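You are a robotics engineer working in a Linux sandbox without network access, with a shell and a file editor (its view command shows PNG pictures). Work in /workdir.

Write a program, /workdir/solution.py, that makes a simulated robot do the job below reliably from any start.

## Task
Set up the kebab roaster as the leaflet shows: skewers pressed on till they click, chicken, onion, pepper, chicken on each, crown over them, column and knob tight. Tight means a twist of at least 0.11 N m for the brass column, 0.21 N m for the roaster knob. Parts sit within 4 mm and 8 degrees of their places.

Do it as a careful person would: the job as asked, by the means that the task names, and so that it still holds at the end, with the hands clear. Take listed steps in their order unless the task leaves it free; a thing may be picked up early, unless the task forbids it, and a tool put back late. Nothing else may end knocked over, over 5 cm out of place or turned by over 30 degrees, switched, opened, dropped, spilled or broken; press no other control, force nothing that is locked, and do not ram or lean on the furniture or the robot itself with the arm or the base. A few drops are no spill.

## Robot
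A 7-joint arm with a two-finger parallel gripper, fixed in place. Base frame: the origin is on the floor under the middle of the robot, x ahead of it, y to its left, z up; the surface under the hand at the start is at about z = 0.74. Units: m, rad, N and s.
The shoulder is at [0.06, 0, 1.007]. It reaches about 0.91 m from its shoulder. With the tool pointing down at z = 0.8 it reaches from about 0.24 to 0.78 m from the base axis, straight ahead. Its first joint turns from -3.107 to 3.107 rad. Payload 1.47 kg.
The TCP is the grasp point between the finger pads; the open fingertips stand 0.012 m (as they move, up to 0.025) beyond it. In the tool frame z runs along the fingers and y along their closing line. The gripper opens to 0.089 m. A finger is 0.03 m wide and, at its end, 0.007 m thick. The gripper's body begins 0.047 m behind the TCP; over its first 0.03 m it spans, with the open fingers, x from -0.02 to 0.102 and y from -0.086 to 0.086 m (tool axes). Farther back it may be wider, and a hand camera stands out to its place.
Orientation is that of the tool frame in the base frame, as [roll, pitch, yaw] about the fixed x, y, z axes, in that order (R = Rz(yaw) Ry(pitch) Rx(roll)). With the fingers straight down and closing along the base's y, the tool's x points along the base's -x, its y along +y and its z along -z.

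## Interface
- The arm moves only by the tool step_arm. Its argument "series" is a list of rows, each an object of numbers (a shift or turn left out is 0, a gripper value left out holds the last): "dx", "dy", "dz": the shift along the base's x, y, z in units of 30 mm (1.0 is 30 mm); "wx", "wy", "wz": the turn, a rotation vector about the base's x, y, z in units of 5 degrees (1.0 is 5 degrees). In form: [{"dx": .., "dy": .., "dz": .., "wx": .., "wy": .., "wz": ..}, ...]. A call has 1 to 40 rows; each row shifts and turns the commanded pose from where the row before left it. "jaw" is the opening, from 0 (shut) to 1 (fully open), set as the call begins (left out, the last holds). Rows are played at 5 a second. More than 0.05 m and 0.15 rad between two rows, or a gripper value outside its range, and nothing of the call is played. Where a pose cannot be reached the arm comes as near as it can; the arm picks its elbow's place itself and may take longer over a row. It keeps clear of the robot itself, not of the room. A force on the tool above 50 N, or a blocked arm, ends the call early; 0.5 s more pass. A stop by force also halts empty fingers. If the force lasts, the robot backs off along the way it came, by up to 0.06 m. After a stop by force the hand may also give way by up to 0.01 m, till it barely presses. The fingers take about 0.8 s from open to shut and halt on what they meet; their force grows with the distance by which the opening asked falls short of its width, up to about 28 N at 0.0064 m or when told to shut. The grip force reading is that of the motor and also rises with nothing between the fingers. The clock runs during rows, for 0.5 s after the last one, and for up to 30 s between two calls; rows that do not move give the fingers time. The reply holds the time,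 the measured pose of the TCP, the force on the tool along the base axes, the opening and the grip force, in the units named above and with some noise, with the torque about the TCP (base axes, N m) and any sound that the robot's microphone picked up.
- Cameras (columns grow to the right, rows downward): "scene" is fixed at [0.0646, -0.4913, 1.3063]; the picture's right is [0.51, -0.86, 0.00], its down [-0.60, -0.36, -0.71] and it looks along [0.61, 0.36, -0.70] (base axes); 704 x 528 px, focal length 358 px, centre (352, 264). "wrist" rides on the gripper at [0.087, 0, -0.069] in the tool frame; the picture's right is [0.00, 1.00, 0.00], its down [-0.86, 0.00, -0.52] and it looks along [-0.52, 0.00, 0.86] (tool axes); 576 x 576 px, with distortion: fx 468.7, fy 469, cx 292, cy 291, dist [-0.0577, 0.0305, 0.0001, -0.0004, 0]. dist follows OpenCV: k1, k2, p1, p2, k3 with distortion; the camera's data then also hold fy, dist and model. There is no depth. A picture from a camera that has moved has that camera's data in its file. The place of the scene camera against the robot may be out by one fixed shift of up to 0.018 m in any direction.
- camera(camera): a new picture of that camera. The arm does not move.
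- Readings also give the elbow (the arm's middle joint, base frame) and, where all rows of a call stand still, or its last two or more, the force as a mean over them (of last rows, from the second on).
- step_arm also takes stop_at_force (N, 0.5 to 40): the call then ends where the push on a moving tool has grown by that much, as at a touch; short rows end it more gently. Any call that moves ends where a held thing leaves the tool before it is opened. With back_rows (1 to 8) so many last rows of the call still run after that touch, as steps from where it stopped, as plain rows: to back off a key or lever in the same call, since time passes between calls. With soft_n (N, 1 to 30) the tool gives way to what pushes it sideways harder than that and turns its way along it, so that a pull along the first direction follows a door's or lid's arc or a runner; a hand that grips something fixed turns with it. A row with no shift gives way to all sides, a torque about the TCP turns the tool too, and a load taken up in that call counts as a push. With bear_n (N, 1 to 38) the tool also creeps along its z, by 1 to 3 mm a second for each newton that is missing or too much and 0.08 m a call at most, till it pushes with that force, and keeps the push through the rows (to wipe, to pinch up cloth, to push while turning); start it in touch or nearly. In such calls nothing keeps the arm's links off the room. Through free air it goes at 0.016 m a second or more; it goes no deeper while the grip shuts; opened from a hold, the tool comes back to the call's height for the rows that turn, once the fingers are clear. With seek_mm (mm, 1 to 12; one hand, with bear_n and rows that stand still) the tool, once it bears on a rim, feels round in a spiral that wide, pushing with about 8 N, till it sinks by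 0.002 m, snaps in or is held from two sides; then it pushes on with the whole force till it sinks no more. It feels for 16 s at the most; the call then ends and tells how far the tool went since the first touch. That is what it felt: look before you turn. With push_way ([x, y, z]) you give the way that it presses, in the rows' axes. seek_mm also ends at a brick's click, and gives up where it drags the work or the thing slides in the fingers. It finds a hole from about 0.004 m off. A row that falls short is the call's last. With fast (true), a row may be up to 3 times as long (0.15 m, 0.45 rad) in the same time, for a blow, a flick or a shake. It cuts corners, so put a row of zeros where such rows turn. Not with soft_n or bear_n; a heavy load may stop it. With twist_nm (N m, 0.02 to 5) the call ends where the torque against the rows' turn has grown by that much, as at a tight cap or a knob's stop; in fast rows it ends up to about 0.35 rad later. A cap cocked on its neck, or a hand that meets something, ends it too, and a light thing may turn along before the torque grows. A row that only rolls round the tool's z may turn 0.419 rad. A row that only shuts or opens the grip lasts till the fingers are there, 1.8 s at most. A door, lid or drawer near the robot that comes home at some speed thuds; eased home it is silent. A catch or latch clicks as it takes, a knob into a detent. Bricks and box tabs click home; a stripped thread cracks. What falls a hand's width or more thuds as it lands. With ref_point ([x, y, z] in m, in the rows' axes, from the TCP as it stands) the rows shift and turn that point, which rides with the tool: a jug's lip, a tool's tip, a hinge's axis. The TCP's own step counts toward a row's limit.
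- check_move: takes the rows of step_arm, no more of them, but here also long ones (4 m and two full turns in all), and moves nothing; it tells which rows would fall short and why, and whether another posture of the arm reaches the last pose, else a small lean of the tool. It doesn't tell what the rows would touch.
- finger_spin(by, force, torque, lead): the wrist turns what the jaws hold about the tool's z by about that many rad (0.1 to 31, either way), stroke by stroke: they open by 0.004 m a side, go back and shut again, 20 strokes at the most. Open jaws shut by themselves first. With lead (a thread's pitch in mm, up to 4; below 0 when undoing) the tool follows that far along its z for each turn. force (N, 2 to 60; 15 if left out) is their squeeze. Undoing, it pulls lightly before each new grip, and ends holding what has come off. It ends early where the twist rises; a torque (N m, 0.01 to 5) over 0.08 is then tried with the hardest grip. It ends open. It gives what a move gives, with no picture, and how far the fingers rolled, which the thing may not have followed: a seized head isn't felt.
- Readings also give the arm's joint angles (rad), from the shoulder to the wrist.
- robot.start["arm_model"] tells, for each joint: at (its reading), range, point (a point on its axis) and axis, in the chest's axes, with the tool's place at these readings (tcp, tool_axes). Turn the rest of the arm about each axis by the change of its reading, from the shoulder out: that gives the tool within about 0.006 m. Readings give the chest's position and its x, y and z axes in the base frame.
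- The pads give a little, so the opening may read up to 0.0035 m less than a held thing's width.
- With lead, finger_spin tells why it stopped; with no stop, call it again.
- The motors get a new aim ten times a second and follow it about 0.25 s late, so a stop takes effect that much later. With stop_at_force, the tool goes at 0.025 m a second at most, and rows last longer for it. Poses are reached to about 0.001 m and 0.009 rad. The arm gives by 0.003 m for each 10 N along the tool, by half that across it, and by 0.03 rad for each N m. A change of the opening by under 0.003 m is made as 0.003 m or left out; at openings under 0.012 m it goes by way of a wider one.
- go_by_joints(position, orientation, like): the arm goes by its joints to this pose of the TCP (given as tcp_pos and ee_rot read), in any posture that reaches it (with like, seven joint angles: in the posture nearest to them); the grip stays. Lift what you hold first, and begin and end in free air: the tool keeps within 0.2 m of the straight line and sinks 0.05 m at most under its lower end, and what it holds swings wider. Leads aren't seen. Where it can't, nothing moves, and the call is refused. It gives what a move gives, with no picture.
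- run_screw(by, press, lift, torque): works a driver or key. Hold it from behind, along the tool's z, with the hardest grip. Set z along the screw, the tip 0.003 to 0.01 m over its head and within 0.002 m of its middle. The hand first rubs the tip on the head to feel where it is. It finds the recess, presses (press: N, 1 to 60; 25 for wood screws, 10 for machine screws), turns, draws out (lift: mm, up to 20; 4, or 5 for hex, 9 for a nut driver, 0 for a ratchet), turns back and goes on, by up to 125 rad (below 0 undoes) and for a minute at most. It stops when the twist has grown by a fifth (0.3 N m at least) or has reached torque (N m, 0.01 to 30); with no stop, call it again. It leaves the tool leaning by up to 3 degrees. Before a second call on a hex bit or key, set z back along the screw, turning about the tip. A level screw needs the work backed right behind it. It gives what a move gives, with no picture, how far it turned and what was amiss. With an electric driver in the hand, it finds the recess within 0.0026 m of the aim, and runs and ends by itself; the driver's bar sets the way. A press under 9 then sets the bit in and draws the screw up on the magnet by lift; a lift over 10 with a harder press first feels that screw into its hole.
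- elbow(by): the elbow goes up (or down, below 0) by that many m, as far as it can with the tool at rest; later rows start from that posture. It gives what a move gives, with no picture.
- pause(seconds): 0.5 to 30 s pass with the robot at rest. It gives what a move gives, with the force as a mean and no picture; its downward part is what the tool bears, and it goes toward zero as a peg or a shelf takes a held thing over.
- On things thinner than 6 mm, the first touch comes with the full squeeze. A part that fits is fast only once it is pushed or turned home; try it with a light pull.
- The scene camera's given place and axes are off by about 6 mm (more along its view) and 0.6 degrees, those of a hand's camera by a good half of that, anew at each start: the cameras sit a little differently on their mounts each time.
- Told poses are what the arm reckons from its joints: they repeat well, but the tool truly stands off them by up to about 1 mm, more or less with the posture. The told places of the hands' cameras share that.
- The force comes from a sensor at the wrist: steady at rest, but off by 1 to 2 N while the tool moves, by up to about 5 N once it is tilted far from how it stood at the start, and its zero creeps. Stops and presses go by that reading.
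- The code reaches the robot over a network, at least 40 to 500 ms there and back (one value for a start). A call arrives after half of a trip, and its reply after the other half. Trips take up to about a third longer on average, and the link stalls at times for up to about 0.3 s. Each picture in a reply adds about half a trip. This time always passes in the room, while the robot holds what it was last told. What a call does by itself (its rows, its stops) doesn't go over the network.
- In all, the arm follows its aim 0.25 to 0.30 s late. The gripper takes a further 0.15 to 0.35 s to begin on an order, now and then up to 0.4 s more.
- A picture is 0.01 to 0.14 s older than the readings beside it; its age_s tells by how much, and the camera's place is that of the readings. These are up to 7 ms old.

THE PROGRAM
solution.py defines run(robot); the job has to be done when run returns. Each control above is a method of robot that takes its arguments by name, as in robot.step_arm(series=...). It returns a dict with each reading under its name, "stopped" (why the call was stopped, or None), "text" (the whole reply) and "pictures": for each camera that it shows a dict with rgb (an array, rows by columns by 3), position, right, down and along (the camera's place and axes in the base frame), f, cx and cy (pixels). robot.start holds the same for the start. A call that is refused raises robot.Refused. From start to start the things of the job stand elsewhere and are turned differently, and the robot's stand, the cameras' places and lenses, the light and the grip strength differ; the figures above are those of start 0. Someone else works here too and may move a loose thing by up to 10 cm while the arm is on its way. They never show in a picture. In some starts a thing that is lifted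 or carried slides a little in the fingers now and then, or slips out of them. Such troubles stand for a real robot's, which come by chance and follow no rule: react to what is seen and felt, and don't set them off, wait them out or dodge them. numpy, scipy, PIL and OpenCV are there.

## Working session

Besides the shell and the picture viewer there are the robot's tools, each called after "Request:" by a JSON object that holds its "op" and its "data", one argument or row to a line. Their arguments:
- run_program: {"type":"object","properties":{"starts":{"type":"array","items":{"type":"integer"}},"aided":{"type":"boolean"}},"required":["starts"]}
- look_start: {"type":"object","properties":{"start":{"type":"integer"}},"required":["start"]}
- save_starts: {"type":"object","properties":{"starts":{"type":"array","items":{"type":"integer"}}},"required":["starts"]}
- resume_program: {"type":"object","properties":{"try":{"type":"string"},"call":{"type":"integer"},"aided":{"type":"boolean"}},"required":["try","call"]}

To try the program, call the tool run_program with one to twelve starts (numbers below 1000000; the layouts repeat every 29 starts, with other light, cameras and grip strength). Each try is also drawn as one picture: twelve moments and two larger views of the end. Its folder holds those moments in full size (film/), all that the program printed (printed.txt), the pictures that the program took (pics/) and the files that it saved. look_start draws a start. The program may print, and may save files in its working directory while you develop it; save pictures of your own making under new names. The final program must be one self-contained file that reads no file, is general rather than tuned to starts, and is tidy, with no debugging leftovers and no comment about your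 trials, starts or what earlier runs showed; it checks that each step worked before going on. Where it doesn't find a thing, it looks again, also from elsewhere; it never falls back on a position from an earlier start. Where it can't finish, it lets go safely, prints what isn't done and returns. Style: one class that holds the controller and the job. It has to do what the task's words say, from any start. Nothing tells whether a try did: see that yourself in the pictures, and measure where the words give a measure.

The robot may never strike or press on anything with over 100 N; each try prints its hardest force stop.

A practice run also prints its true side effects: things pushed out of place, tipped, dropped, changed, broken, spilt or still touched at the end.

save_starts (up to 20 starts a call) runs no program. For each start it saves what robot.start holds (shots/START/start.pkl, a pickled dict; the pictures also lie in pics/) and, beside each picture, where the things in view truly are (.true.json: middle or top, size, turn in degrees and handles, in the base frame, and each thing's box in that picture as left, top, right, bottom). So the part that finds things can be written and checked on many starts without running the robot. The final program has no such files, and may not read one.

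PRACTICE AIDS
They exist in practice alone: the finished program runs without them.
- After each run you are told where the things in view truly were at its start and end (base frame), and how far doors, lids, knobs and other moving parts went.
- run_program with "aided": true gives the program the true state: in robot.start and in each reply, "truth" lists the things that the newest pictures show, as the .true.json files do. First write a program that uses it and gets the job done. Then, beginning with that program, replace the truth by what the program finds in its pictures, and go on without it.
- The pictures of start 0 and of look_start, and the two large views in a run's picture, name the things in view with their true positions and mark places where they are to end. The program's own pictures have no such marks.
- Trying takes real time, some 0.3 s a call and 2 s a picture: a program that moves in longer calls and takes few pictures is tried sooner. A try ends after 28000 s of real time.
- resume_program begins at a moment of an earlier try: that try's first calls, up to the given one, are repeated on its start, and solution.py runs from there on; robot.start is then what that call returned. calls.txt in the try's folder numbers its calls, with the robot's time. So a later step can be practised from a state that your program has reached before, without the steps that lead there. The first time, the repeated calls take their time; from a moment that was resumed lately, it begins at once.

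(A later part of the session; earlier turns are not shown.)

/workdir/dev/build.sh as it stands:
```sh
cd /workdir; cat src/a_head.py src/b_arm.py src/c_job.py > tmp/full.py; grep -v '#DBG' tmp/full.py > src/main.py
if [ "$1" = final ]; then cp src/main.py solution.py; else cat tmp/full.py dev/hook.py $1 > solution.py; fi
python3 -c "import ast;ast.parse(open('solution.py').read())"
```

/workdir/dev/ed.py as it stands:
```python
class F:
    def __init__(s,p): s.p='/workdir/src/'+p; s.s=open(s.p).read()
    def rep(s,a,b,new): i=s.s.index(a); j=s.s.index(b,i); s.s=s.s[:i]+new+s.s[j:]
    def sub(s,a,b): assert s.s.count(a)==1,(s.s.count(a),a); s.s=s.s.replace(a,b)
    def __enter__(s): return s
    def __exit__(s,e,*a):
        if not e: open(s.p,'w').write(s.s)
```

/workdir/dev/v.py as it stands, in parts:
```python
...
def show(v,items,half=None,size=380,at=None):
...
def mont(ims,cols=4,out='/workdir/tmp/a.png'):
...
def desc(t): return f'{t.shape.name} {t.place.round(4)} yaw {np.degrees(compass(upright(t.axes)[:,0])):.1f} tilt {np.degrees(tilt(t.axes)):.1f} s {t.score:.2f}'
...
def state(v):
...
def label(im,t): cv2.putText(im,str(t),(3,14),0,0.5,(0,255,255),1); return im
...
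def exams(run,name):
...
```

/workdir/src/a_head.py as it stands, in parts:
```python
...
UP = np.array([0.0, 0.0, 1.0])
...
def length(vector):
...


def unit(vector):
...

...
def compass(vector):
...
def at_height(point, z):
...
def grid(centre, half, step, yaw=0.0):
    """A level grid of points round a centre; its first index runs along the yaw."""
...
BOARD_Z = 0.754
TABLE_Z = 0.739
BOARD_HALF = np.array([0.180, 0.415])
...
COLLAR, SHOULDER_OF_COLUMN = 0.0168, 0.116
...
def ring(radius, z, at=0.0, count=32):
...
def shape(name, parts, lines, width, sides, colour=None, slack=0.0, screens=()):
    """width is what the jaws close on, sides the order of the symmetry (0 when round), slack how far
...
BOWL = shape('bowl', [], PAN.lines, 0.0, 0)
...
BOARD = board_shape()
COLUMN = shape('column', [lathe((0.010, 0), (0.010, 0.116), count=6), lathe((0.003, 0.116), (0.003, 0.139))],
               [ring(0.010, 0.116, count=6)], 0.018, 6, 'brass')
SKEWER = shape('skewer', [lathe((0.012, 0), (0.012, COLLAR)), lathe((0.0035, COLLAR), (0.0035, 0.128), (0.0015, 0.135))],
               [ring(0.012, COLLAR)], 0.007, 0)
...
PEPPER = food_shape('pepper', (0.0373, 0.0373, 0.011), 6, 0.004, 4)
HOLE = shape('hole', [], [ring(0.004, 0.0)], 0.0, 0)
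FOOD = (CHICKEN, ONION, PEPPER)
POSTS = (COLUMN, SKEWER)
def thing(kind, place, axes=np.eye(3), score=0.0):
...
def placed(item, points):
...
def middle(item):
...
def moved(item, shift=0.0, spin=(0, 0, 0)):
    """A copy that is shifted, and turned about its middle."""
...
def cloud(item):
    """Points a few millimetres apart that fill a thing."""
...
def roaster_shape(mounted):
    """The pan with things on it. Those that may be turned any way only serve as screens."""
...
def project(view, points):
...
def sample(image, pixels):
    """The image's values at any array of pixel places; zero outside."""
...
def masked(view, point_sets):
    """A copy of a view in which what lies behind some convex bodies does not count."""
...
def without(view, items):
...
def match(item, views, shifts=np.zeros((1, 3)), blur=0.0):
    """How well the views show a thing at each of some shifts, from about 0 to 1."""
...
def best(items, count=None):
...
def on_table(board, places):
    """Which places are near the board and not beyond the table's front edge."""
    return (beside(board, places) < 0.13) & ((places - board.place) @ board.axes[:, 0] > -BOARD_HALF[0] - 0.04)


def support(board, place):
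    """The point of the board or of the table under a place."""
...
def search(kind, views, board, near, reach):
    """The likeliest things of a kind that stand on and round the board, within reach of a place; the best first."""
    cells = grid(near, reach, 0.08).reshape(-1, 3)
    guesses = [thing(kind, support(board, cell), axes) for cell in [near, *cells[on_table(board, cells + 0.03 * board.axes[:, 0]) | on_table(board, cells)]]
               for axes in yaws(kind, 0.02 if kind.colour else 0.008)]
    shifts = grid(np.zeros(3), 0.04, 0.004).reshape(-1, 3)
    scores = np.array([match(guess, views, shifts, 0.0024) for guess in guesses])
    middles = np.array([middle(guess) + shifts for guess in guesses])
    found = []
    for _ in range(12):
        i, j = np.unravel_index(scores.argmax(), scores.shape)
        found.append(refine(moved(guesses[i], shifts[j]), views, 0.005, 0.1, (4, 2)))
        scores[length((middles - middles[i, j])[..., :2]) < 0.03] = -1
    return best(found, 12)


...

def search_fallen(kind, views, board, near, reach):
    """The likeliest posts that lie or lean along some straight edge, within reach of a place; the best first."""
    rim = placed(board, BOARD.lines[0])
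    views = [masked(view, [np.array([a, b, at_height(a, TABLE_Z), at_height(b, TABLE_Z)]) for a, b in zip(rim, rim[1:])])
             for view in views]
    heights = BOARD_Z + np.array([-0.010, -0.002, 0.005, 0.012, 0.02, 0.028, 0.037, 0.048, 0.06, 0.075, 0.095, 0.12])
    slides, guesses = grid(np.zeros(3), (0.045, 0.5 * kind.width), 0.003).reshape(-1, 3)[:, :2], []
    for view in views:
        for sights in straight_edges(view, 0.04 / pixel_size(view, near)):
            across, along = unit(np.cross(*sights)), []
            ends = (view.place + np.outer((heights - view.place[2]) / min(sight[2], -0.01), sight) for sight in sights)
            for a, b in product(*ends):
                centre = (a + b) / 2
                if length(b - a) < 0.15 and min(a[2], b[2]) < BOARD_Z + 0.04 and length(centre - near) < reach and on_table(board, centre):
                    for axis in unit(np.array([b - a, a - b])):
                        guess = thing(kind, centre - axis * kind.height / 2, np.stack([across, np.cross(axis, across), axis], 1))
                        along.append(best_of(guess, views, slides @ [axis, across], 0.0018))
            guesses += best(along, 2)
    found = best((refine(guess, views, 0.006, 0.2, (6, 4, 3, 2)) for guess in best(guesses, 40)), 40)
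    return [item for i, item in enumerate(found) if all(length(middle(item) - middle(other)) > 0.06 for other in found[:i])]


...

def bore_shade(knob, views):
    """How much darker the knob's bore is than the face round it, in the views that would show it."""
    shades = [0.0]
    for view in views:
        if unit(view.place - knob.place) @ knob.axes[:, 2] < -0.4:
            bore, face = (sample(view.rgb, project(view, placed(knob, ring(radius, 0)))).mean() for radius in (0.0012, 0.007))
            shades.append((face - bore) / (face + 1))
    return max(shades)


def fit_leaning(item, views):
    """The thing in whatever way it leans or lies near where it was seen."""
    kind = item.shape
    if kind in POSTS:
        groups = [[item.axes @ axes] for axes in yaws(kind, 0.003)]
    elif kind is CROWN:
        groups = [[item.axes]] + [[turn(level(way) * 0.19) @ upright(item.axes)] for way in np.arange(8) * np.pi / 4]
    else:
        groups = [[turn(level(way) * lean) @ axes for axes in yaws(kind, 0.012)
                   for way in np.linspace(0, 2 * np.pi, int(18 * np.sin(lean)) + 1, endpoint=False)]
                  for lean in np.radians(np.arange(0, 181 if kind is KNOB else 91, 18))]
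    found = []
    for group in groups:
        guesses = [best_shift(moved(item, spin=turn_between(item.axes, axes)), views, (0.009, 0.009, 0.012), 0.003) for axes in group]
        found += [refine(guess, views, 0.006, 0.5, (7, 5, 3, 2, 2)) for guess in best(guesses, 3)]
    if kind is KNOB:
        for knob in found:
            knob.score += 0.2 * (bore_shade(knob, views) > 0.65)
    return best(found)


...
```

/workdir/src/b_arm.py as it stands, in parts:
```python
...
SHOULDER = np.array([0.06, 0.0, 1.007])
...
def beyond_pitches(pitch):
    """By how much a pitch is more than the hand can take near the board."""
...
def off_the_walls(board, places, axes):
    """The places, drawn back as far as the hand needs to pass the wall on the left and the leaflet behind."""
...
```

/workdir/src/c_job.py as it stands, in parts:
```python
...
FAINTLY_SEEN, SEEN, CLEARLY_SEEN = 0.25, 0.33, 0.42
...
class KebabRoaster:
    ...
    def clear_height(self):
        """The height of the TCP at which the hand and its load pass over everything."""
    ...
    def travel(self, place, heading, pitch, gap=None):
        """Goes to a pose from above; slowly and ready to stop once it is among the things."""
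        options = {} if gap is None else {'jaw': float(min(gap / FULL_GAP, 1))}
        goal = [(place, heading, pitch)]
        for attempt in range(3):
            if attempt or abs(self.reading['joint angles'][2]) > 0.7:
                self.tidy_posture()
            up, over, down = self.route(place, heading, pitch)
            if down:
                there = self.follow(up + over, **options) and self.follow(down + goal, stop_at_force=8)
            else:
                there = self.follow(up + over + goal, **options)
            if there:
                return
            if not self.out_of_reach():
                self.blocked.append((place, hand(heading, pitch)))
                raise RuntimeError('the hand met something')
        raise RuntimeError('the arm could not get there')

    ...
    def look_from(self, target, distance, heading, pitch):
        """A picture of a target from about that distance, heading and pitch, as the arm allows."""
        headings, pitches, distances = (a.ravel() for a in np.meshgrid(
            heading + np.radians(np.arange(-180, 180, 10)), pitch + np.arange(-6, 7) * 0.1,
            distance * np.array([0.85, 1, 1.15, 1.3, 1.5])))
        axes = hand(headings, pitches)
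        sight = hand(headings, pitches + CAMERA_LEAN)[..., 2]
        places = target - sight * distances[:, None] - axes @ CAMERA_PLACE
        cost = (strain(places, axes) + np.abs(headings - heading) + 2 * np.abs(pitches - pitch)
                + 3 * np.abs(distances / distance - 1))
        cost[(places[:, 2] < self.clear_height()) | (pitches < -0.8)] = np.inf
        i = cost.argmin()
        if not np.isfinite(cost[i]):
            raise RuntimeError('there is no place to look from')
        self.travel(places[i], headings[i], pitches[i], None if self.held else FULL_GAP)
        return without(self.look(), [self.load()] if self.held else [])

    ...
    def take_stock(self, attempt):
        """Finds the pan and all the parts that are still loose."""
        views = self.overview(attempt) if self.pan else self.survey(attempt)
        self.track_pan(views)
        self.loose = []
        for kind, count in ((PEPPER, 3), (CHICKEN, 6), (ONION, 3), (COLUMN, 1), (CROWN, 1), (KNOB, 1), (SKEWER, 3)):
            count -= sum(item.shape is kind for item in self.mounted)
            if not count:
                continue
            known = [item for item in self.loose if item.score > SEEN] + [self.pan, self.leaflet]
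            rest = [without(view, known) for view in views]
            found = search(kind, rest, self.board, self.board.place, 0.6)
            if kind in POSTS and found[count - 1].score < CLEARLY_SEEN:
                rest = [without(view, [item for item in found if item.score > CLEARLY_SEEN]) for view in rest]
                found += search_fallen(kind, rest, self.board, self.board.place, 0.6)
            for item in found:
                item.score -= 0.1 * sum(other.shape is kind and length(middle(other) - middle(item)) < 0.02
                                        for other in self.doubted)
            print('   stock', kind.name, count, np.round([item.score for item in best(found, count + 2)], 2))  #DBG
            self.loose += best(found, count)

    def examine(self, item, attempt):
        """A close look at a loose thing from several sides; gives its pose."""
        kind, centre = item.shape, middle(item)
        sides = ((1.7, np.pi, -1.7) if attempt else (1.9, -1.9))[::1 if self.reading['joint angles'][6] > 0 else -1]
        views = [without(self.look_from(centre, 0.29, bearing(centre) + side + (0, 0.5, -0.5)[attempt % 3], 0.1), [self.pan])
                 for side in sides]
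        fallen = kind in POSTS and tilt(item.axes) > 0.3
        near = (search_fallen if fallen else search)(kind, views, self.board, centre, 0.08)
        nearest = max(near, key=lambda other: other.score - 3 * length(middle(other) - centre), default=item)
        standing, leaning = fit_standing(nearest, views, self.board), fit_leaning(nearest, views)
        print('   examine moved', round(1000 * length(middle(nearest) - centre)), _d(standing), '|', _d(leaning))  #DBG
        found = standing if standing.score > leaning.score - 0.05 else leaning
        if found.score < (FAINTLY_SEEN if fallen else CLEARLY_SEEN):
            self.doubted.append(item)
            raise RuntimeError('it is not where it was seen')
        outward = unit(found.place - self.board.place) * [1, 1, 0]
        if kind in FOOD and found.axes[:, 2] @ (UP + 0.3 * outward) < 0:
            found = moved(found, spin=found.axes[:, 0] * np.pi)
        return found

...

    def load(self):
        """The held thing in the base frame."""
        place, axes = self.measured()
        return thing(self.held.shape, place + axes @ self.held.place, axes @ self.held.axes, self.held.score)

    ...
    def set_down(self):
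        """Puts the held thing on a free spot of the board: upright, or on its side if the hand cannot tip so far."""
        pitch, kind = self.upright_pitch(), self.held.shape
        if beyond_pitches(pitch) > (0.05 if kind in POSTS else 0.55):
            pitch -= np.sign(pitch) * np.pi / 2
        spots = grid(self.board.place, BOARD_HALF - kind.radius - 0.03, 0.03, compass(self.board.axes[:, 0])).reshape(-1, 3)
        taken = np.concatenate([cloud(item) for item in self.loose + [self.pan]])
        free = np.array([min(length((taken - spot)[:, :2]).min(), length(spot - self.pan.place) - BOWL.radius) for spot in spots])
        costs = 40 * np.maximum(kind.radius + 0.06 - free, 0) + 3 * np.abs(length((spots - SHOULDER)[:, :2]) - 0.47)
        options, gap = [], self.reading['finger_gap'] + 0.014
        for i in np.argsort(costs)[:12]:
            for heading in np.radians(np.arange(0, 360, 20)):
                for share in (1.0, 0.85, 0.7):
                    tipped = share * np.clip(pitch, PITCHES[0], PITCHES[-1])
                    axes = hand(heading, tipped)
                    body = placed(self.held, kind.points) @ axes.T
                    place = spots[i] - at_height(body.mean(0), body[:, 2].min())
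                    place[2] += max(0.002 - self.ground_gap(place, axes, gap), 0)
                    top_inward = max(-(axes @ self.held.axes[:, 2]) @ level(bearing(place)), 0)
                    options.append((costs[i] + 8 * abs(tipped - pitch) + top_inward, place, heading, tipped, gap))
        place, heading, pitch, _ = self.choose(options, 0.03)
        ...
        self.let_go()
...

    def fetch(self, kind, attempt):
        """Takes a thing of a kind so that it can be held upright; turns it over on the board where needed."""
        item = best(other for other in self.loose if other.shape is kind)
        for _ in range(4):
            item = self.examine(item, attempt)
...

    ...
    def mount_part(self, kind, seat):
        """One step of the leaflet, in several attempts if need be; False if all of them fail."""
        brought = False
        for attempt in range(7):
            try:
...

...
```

View /workdir/tmp/a.png

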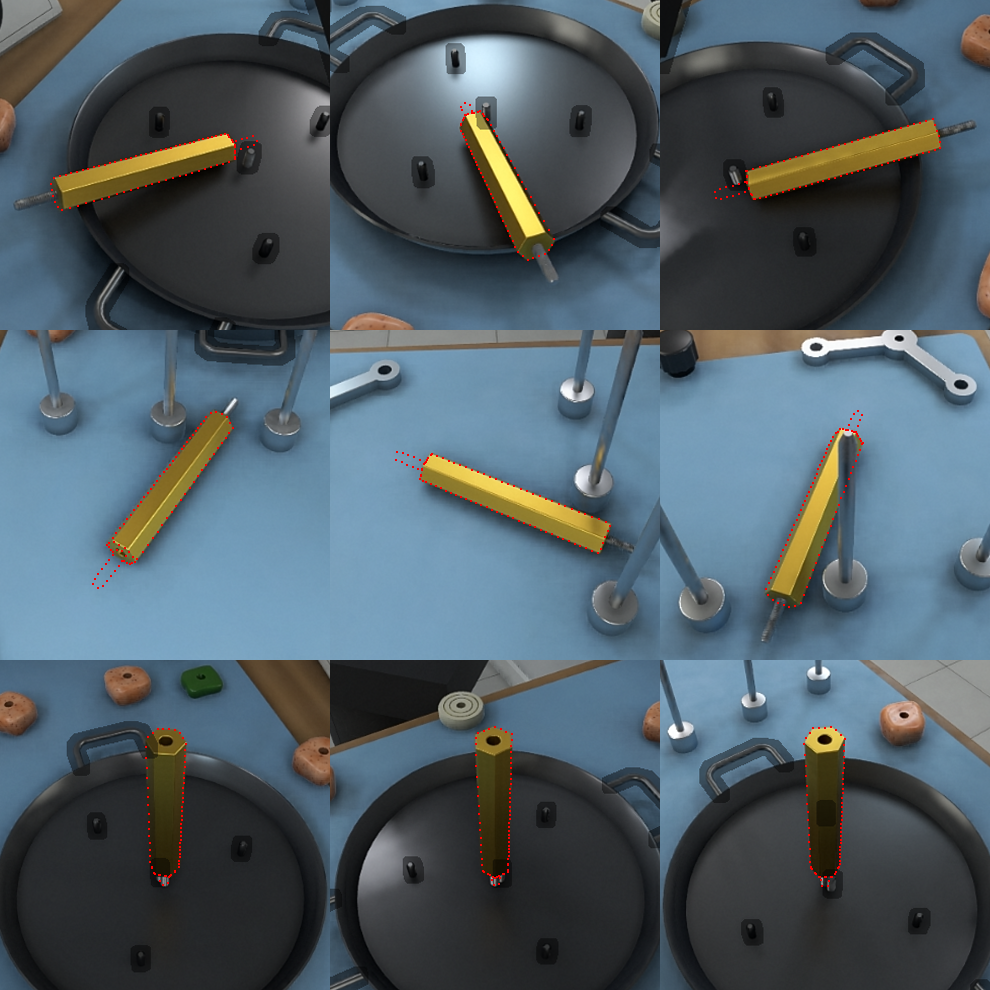

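```bash
cd /workdir/dev; cat > e.py <<'E'
from ed import F
with F('a_head.py') as f:
    f.sub("HOLE = shape(","STUD = shape('stud', COLUMN.parts[1:], [], 0.0, 0)\nHOLE = shape(")
    f.sub('''def fit_leaning(item, views):''','''def right_way_round(column, views):
    """The column with its stud at the end where the views show one."""
    other = moved(column, column.axes[:, 2] * (SHOULDER_OF_COLUMN - COLUMN.height), column.axes[:, 0] * np.pi)
    return max(column, other, key=lambda item: match(thing(STUD, item.place, item.axes), views, blur=0.0006)[0])


def fit_leaning(item, views):''')
    f.sub('''> 0.65)
    return best(found)''','''> 0.65)
    return right_way_round(best(found), views) if kind is COLUMN else best(found)''')
with F('c_job.py') as f:
    f.sub('''        cost[(places[:, 2] < self.clear_height()) | (pitches < -0.8)] = np.inf
''','''        cramped = length(off_the_walls(self.board, places, axes) - places) > 0
        cost[cramped | (places[:, 2] < self.clear_height()) | (pitches < -0.8)] = np.inf
''')
E
python3 e.py; sh build.sh; cat > t.py <<'E'
from v import *
import os
ims=[]
for r in sorted(glob.glob('/workdir/runs/016*'))+['015_start158']:
  r=os.path.basename(r)
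  for calls,p,k in exams(r,'column')[1:5]:
    V=load(r,calls); s=state(V[0]); s.pan.shape=roaster_shape(s.mounted); V=[without(v,[s.pan]) for v in V]
    it=[i for i in s.loose if i.shape is COLUMN][-1]
    near=search_fallen(COLUMN,V,s.board,middle(it),0.08)
    if not near: continue
    f=fit_leaning(near[0],V)
    g=moved(f,-f.axes[:,2]*0.023,f.axes[:,0]*np.pi)
    print(r,calls,desc(f),[round(match(thing(STUD,i.place,i.axes),V,blur=.0006)[0],2) for i in (f,g)])
    ims+=[label(show(V[0],[f],0.1,250),r[-3:]+' '+str(calls[0]))]
mont(ims,5)
E
time python3 t.py
```

```text
016_start165 [53, 55, 57] column [0.3966 0.3582 0.7679] yaw -169.1 tilt 79.4 s 0.76 [np.float64(0.4), np.float64(-0.1)]
016_start165 [73, 75, 77] column [0.5502 0.0784 0.7621] yaw -167.7 tilt 89.9 s 0.68 [np.float64(0.19), np.float64(-0.09)]
016_start165 [144, 146, 148] column [0.3918 0.3437 0.7832] yaw 14.1 tilt 0.3 s 0.76 [np.float64(0.16), np.float64(0.07)]
016_start165 [166, 168, 170] column [0.6192 0.2718 0.7625] yaw -166.4 tilt 90.0 s 0.71 [np.float64(0.32), np.float64(-0.08)]
016_start167 [52, 54, 56] column [ 0.5326 -0.0477  0.7595] yaw 176.7 tilt 0.1 s 0.65 [np.float64(0.54), np.float64(0.02)]
016_start168 [51, 53, 55] column [ 0.5205 -0.0303  0.7636] yaw 62.8 tilt 9.1 s 0.57 [np.float64(0.44), np.float64(-0.01)]
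016_start168 [63, 65, 67] column [ 0.5201 -0.0303  0.7635] yaw 66.2 tilt 9.0 s 0.53 [np.float64(0.39), np.float64(-0.0)]
016_start168 [86, 88, 90] column [ 0.5187 -0.0309  0.7634] yaw -175.8 tilt 0.1 s 0.60 [np.float64(0.48), np.float64(0.02)]
016_start168 [106, 108, 110] column [ 0.5165 -0.0302  0.763 ] yaw -172.6 tilt 0.1 s 0.58 [np.float64(0.52), np.float64(0.06)]
016_start169 [53, 55, 57] column [0.3773 0.3452 0.7671] yaw -138.7 tilt 78.2 s 0.73 [np.float64(0.19), np.float64(-0.04)]
016_start169 [68, 70, 72] column [0.3772 0.3455 0.7691] yaw -81.9 tilt 78.3 s 0.72 [np.float64(0.34), np.float64(0.01)]
016_start170 [52, 54, 56] column [0.6137 0.0831 0.7684] yaw -146.5 tilt 77.8 s 0.71 [np.float64(0.3), np.float64(-0.05)]
016_start170 [74, 76, 78] column [0.4667 0.1844 0.7619] yaw 142.7 tilt 90.1 s 0.68 [np.float64(0.19), np.float64(-0.07)]
016_start170 [93, 95, 97] column [0.4707 0.1846 0.7621] yaw -97.6 tilt 90.0 s 0.71 [np.float64(0.18), np.float64(-0.02)]
015_start158 [52, 54] column [0.7222 0.2597 0.762 ] yaw -73.2 tilt 90.0 s 0.66 [np.float64(0.12), np.float64(-0.06)]
015_start158 [66, 68] column [0.7219 0.2606 0.7625] yaw 91.3 tilt 89.9 s 0.72 [np.float64(-0.02), np.float64(-0.04)]
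015_start158 [76, 78] column [0.6108 0.2269 0.7622] yaw 105.1 tilt 90.1 s 0.76 [np.float64(-0.03), np.float64(-0.05)]
015_start158 [86, 88] column [0.7222 0.2596 0.7622] yaw -73.4 tilt 89.9 s 0.68 [np.float64(0.14), np.float64(-0.06)]
real	7m32.736s
user	7m32.200s
sys	0m0.164s
```

View /workdir/tmp/a.png

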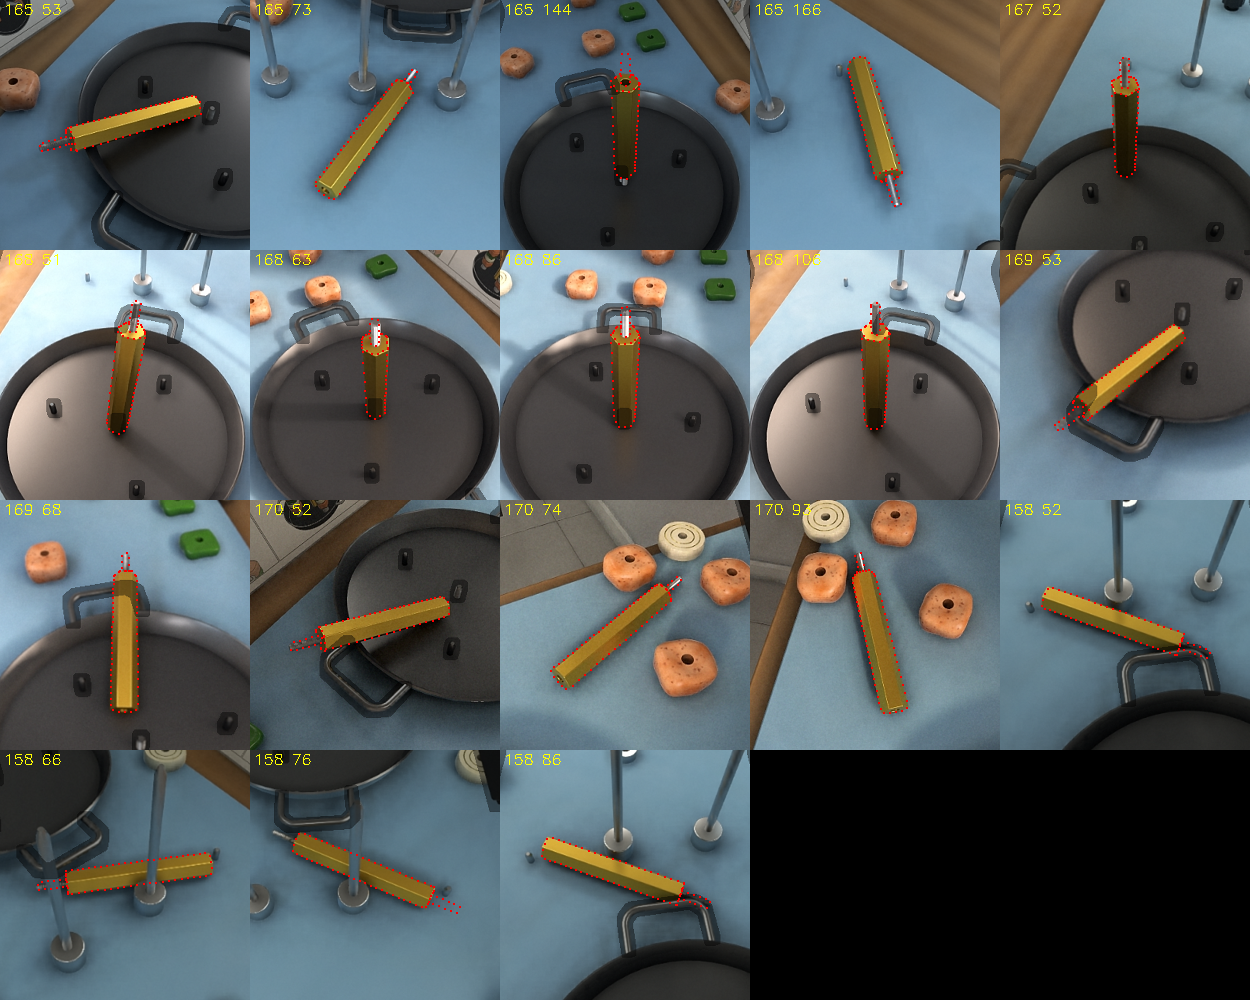

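```bash
cd /workdir/dev && cat > e.py <<'E'
from ed import F
with F('a_head.py') as f:
    f.rep("def bore_shade(","def right_way_round",'''def bore_shade(item, views):
    """How much darker the bore in a thing's underside is than the face round it, in the views that would show it."""
    shades = [0.0]
    for view in views:
        if unit(view.place - item.place) @ item.axes[:, 2] < -0.4:
            bore, face = (sample(view.rgb, project(view, placed(item, ring(radius, 0)))).mean() for radius in (0.0012, 0.007))
            shades.append((face - bore) / (face + 1))
    return max(shades)


''')
    f.sub('''    """The column with its stud at the end where the views show one."""''','''    """The column with its stud and its bore at the ends where the views show them."""''')
    f.sub("views, blur=0.0006)[0])","views, blur=0.0006)[0]\n               + 0.3 * bore_shade(item, views))")
with F('c_job.py') as f:
    f.sub("                    brought = False\n                    if attempt or","                    if attempt or")
    f.rep("        if beyond_pitches(pitch) > (0.05 if","        options, gap = [], self","""        reach = kind.radius
        if beyond_pitches(pitch) > (0.05 if kind in POSTS else 0.55):
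            pitch, reach = pitch - np.sign(pitch) * np.pi / 2, max(reach, kind.height / 2)
        spots = grid(self.board.place, BOARD_HALF - reach - 0.03, 0.03, compass(self.board.axes[:, 0])).reshape(-1, 3)
        taken = np.concatenate([cloud(item) for item in self.loose + [self.pan]])
        free = np.array([min(length((taken - spot)[:, :2]).min(), length(spot - self.pan.place) - BOWL.radius) for spot in spots])
        costs = 40 * np.maximum(reach + 0.06 - free, 0) + 3 * np.abs(length((spots - SHOULDER)[:, :2]) - 0.47)
""")
    f.sub("at_height(body.mean(0), body[:, 2].min())","at_height(axes @ middle(self.held), body[:, 2].min())")
E
python3 e.py; sh build.sh; cat > t.py <<'E'
from v import *
import os
from multiprocessing import Pool
def stocks(r):
    txt=open(f'/workdir/runs/{r}/printed.txt').read()
    c=[int(m) for m in re.findall(r'#(\d+) look<look_from<overview',txt)]
    return [c[i:i+3] for i in range(0,len(c),3)]
def one(a):
    r,calls=a
    V=load(r,calls); nxt=load(r,range(calls[-1]+1,calls[-1]+8))[0]; s=state(nxt); s.pan.shape=roaster_shape(s.mounted)
    known=[i for i in s.loose if i.shape is not SKEWER and i.score>SEEN]+[s.pan,s.leaflet]
    R=[without(v,known) for v in V]
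    t=time.time(); st=search(SKEWER,R,s.board,s.board.place,0.6); fa=search_fallen(SKEWER,[without(v,[i for i in st if i.score>CLEARLY_SEEN]) for v in R],s.board,s.board.place,0.6)
    print(r,calls,round(time.time()-t),[round(i.score,2) for i in st[:3]],[round(i.score,2) for i in fa[:4]])
    return [show(v,fa[:4],size=420) for v in R]
A=[('016_start161',c) for c in stocks('016_start161') if 147<c[0]<185]+[('016_start167',c) for c in stocks('016_start167') if 239<c[0]][:1]
print(A)
with Pool(2) as P: mont(sum(P.map(one,A),[]),3)
E
time python3 t.py | sed 's/np.float64//g'
```

```text
[('016_start161', [156, 158, 160]), ('016_start161', [170, 172, 174]), ('016_start167', [247, 249, 251])]
016_start161 [170, 172, 174] 33 [(0.48), (0.21), (0.18)] [(0.44), (0.4), (0.31), (0.3)]
016_start161 [156, 158, 160] 33 [(0.39), (0.2), (0.18)] [(0.44), (0.37), (0.35), (0.35)]
016_start167 [247, 249, 251] 36 [(0.21), (0.19), (0.18)] [(0.41), (0.39), (0.38), (0.36)]
real	1m9.609s
user	1m42.460s
sys	0m0.409s
```

View /workdir/tmp/a.png

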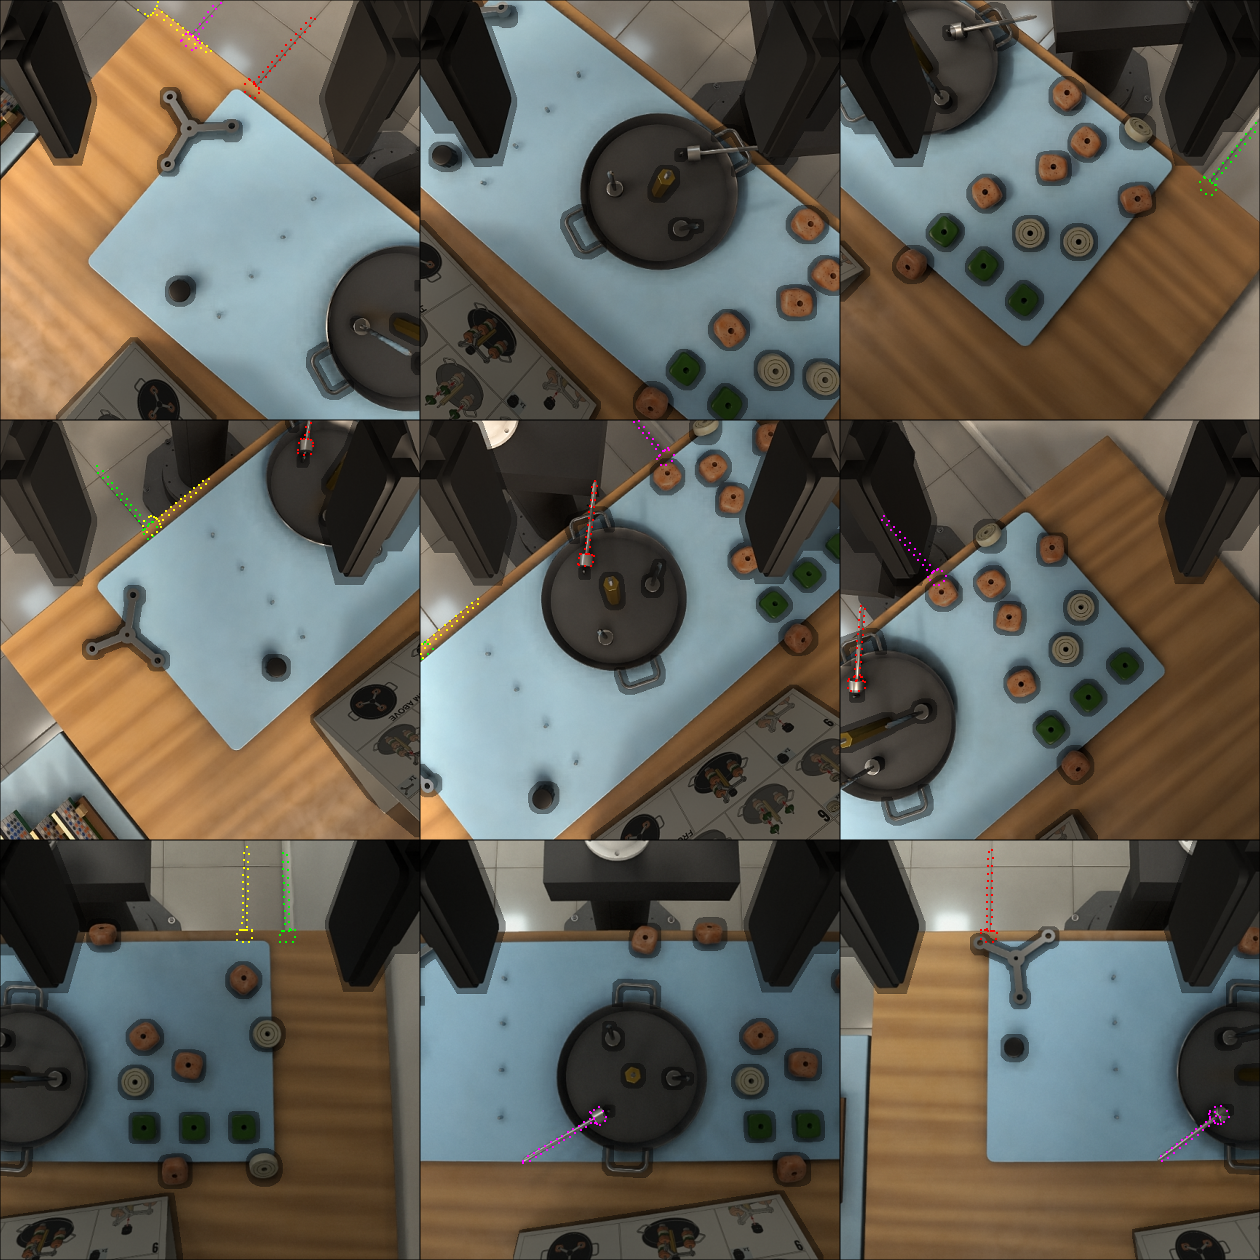

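```bash
cd /workdir/dev; cat > e.py <<'E'
from ed import F
with F('a_head.py') as f:
    f.sub('''def search_fallen(kind, views, board, near, reach):''','''def can_rest(a, b, board, pan):
    """Whether a post can lie through two points. Only the roaster is there to lean on."""
    centre, (low, high) = (a + b) / 2, sorted([a[2], b[2]])
    ceiling = BOARD_Z + np.interp(length((centre - pan.place)[:2]), [0.07, 0.12, 0.22], [0.15, 0.07, 0.035])
    return TABLE_Z - 0.01 < low < BOARD_Z + 0.04 and high < ceiling and on_table(board, centre)


def search_fallen(kind, views, board, pan, near, reach):''')
    f.rep("    rim = placed(board, BOARD.lines[0])","    heights = ",'''    rim, skirt = (placed(board, line) for line in (BOARD.lines[0], BOARD.lines[0] * [1.1, 1, 1] + UP * (TABLE_Z - BOARD_Z)))
    views = [masked(view, np.stack([rim[1:], rim[:-1], skirt[1:], skirt[:-1]], 1)) for view in views]
''')
    f.sub("if length(b - a) < 0.15 and min(a[2], b[2]) < BOARD_Z + 0.04 and length(centre - near) < reach and on_table(board, centre):",
          "if length(b - a) < 0.15 and length(centre - near) < reach and can_rest(a, b, board, pan):")
    f.sub('''    return [item for i, item in enumerate(found) if''','''    found = [item for item in found if can_rest(item.place, placed(item, UP * kind.height), board, pan)]
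    return [item for i, item in enumerate(found) if''')
    f.sub("-BOARD_HALF[0] - 0.04)","-BOARD_HALF[0] - 0.02)")
    f.sub('''    guesses = [thing(kind, support(board, cell), axes) for cell in [near, *cells[on_table(board, cells + 0.03 * board.axes[:, 0]) | on_table(board, cells)]]
''','''    cells = cells[on_table(board, cells) | on_table(board, cells + 0.05 * board.axes[:, 0])]
    guesses = [thing(kind, support(board, cell), axes) for cell in [near, *cells]
''')
with F('c_job.py') as f:
    f.sub("search_fallen(kind, rest, self.board, self.board.place, 0.6)","search_fallen(kind, rest, self.board, self.pan, self.board.place, 0.6)")
    f.sub("        near = (search_fallen if fallen else search)(kind, views, self.board, centre, 0.08)\n","""        near = (search_fallen(kind, views, self.board, self.pan, centre, 0.08) if fallen
                else search(kind, views, self.board, centre, 0.08))
""")
    f.sub("        item = best(other for other in self.loose if other.shape is kind)\n","""        item = max((other for other in self.loose if other.shape is kind),
                   key=lambda other: other.score + (other.score > SEEN and self.in_pan(other)))
""")
    f.sub('''    def load(self):''','''    def in_pan(self, item):
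        return length((cloud(item) - self.pan.place)[:, :2]).min() < BOWL.radius - 0.015

    def load(self):''')
E
python3 e.py; sh build.sh; sed -i 's/s.board,s.board.place,0.6)$/s.board,s.pan,s.board.place,0.6)/; s/^with Pool.*/with Pool(2) as P: P.map(one,A)/' t.py; sed -i "s/^print(A)/A=[(r,c) for r in ('016_start161','016_start167','016_start168') for c in stocks(r)[2:7]]+[('015_start154',c) for c in stocks('015_start154')[-3:-1]]/" t.py; time python3 t.py 2>&1 | sed 's/np.float64//g' | tail -30
```

```text
016_start167 [220, 222, 224] 16 [(0.55), (0.17), (0.16)] [(0.32), (0.26), (0.23), (0.23)]
016_start168 [100, 102, 104] 15 [(0.54), (0.49), (0.45)] [(0.3), (0.29), (0.26), (0.21)]
016_start168 [121, 123, 125] 17 [(0.59), (0.54), (0.52)] [(0.25), (0.23), (0.22), (0.2)]
016_start168 [212, 214, 216] 16 [(0.51), (0.42), (0.21)] [(0.54), (0.23), (0.19)]
multiprocessing.pool.RemoteTraceback: 
"""
Traceback (most recent call last):
  File "/workdir/dev/t.py", line 11, in one
    known=[i for i in s.loose if i.shape is not SKEWER and i.score>SEEN]+[s.pan,s.leaflet]
                                                                                ^^^^^^^^^
AttributeError: 'types.SimpleNamespace' object has no attribute 'leaflet'
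"""

The above exception was the direct cause of the following exception:

Traceback (most recent call last):
  File "/workdir/dev/t.py", line 18, in <module>
    with Pool(2) as P: P.map(one,A)
                       ~~~~~^^^^^^^
AttributeError: 'types.SimpleNamespace' object has no attribute 'leaflet'
real	2m20.922s
user	4m5.492s
sys	0m0.614s
```

```bash
cd /workdir/dev && cat > t.py <<'E'
from v import *
import os
ims=[]
for r in sorted(glob.glob('/workdir/runs/016*')):
    r=os.path.basename(r); last=None; L=[]
    for l in open(f'/workdir/runs/{r}/printed.txt'):
        m=re.match(r'#(\d+) look<(\w+)',l)
        if m: last=int(m[1])
        m=re.match(r' +held \[(.*?)\] \[(.*?)\] (\S+) \| \[(.*?)\] \[(.*?)\] (\S+)',l)
        if m and abs(float(m[2].split()[0]))>25 and float(m[1].split()[2])>35 and float(m[3])==0: L.append((last,m[6]))
    for v,(n,sc) in zip(load(r,[n for n,_ in L]),L):
        s=state(v); ims.append(label(show(v,[s.load],size=250),f'{r[-3:]} {n} {sc}'))
print(len(ims)); mont(ims[:20],5)
E
python3 t.py
```

```text
17
```

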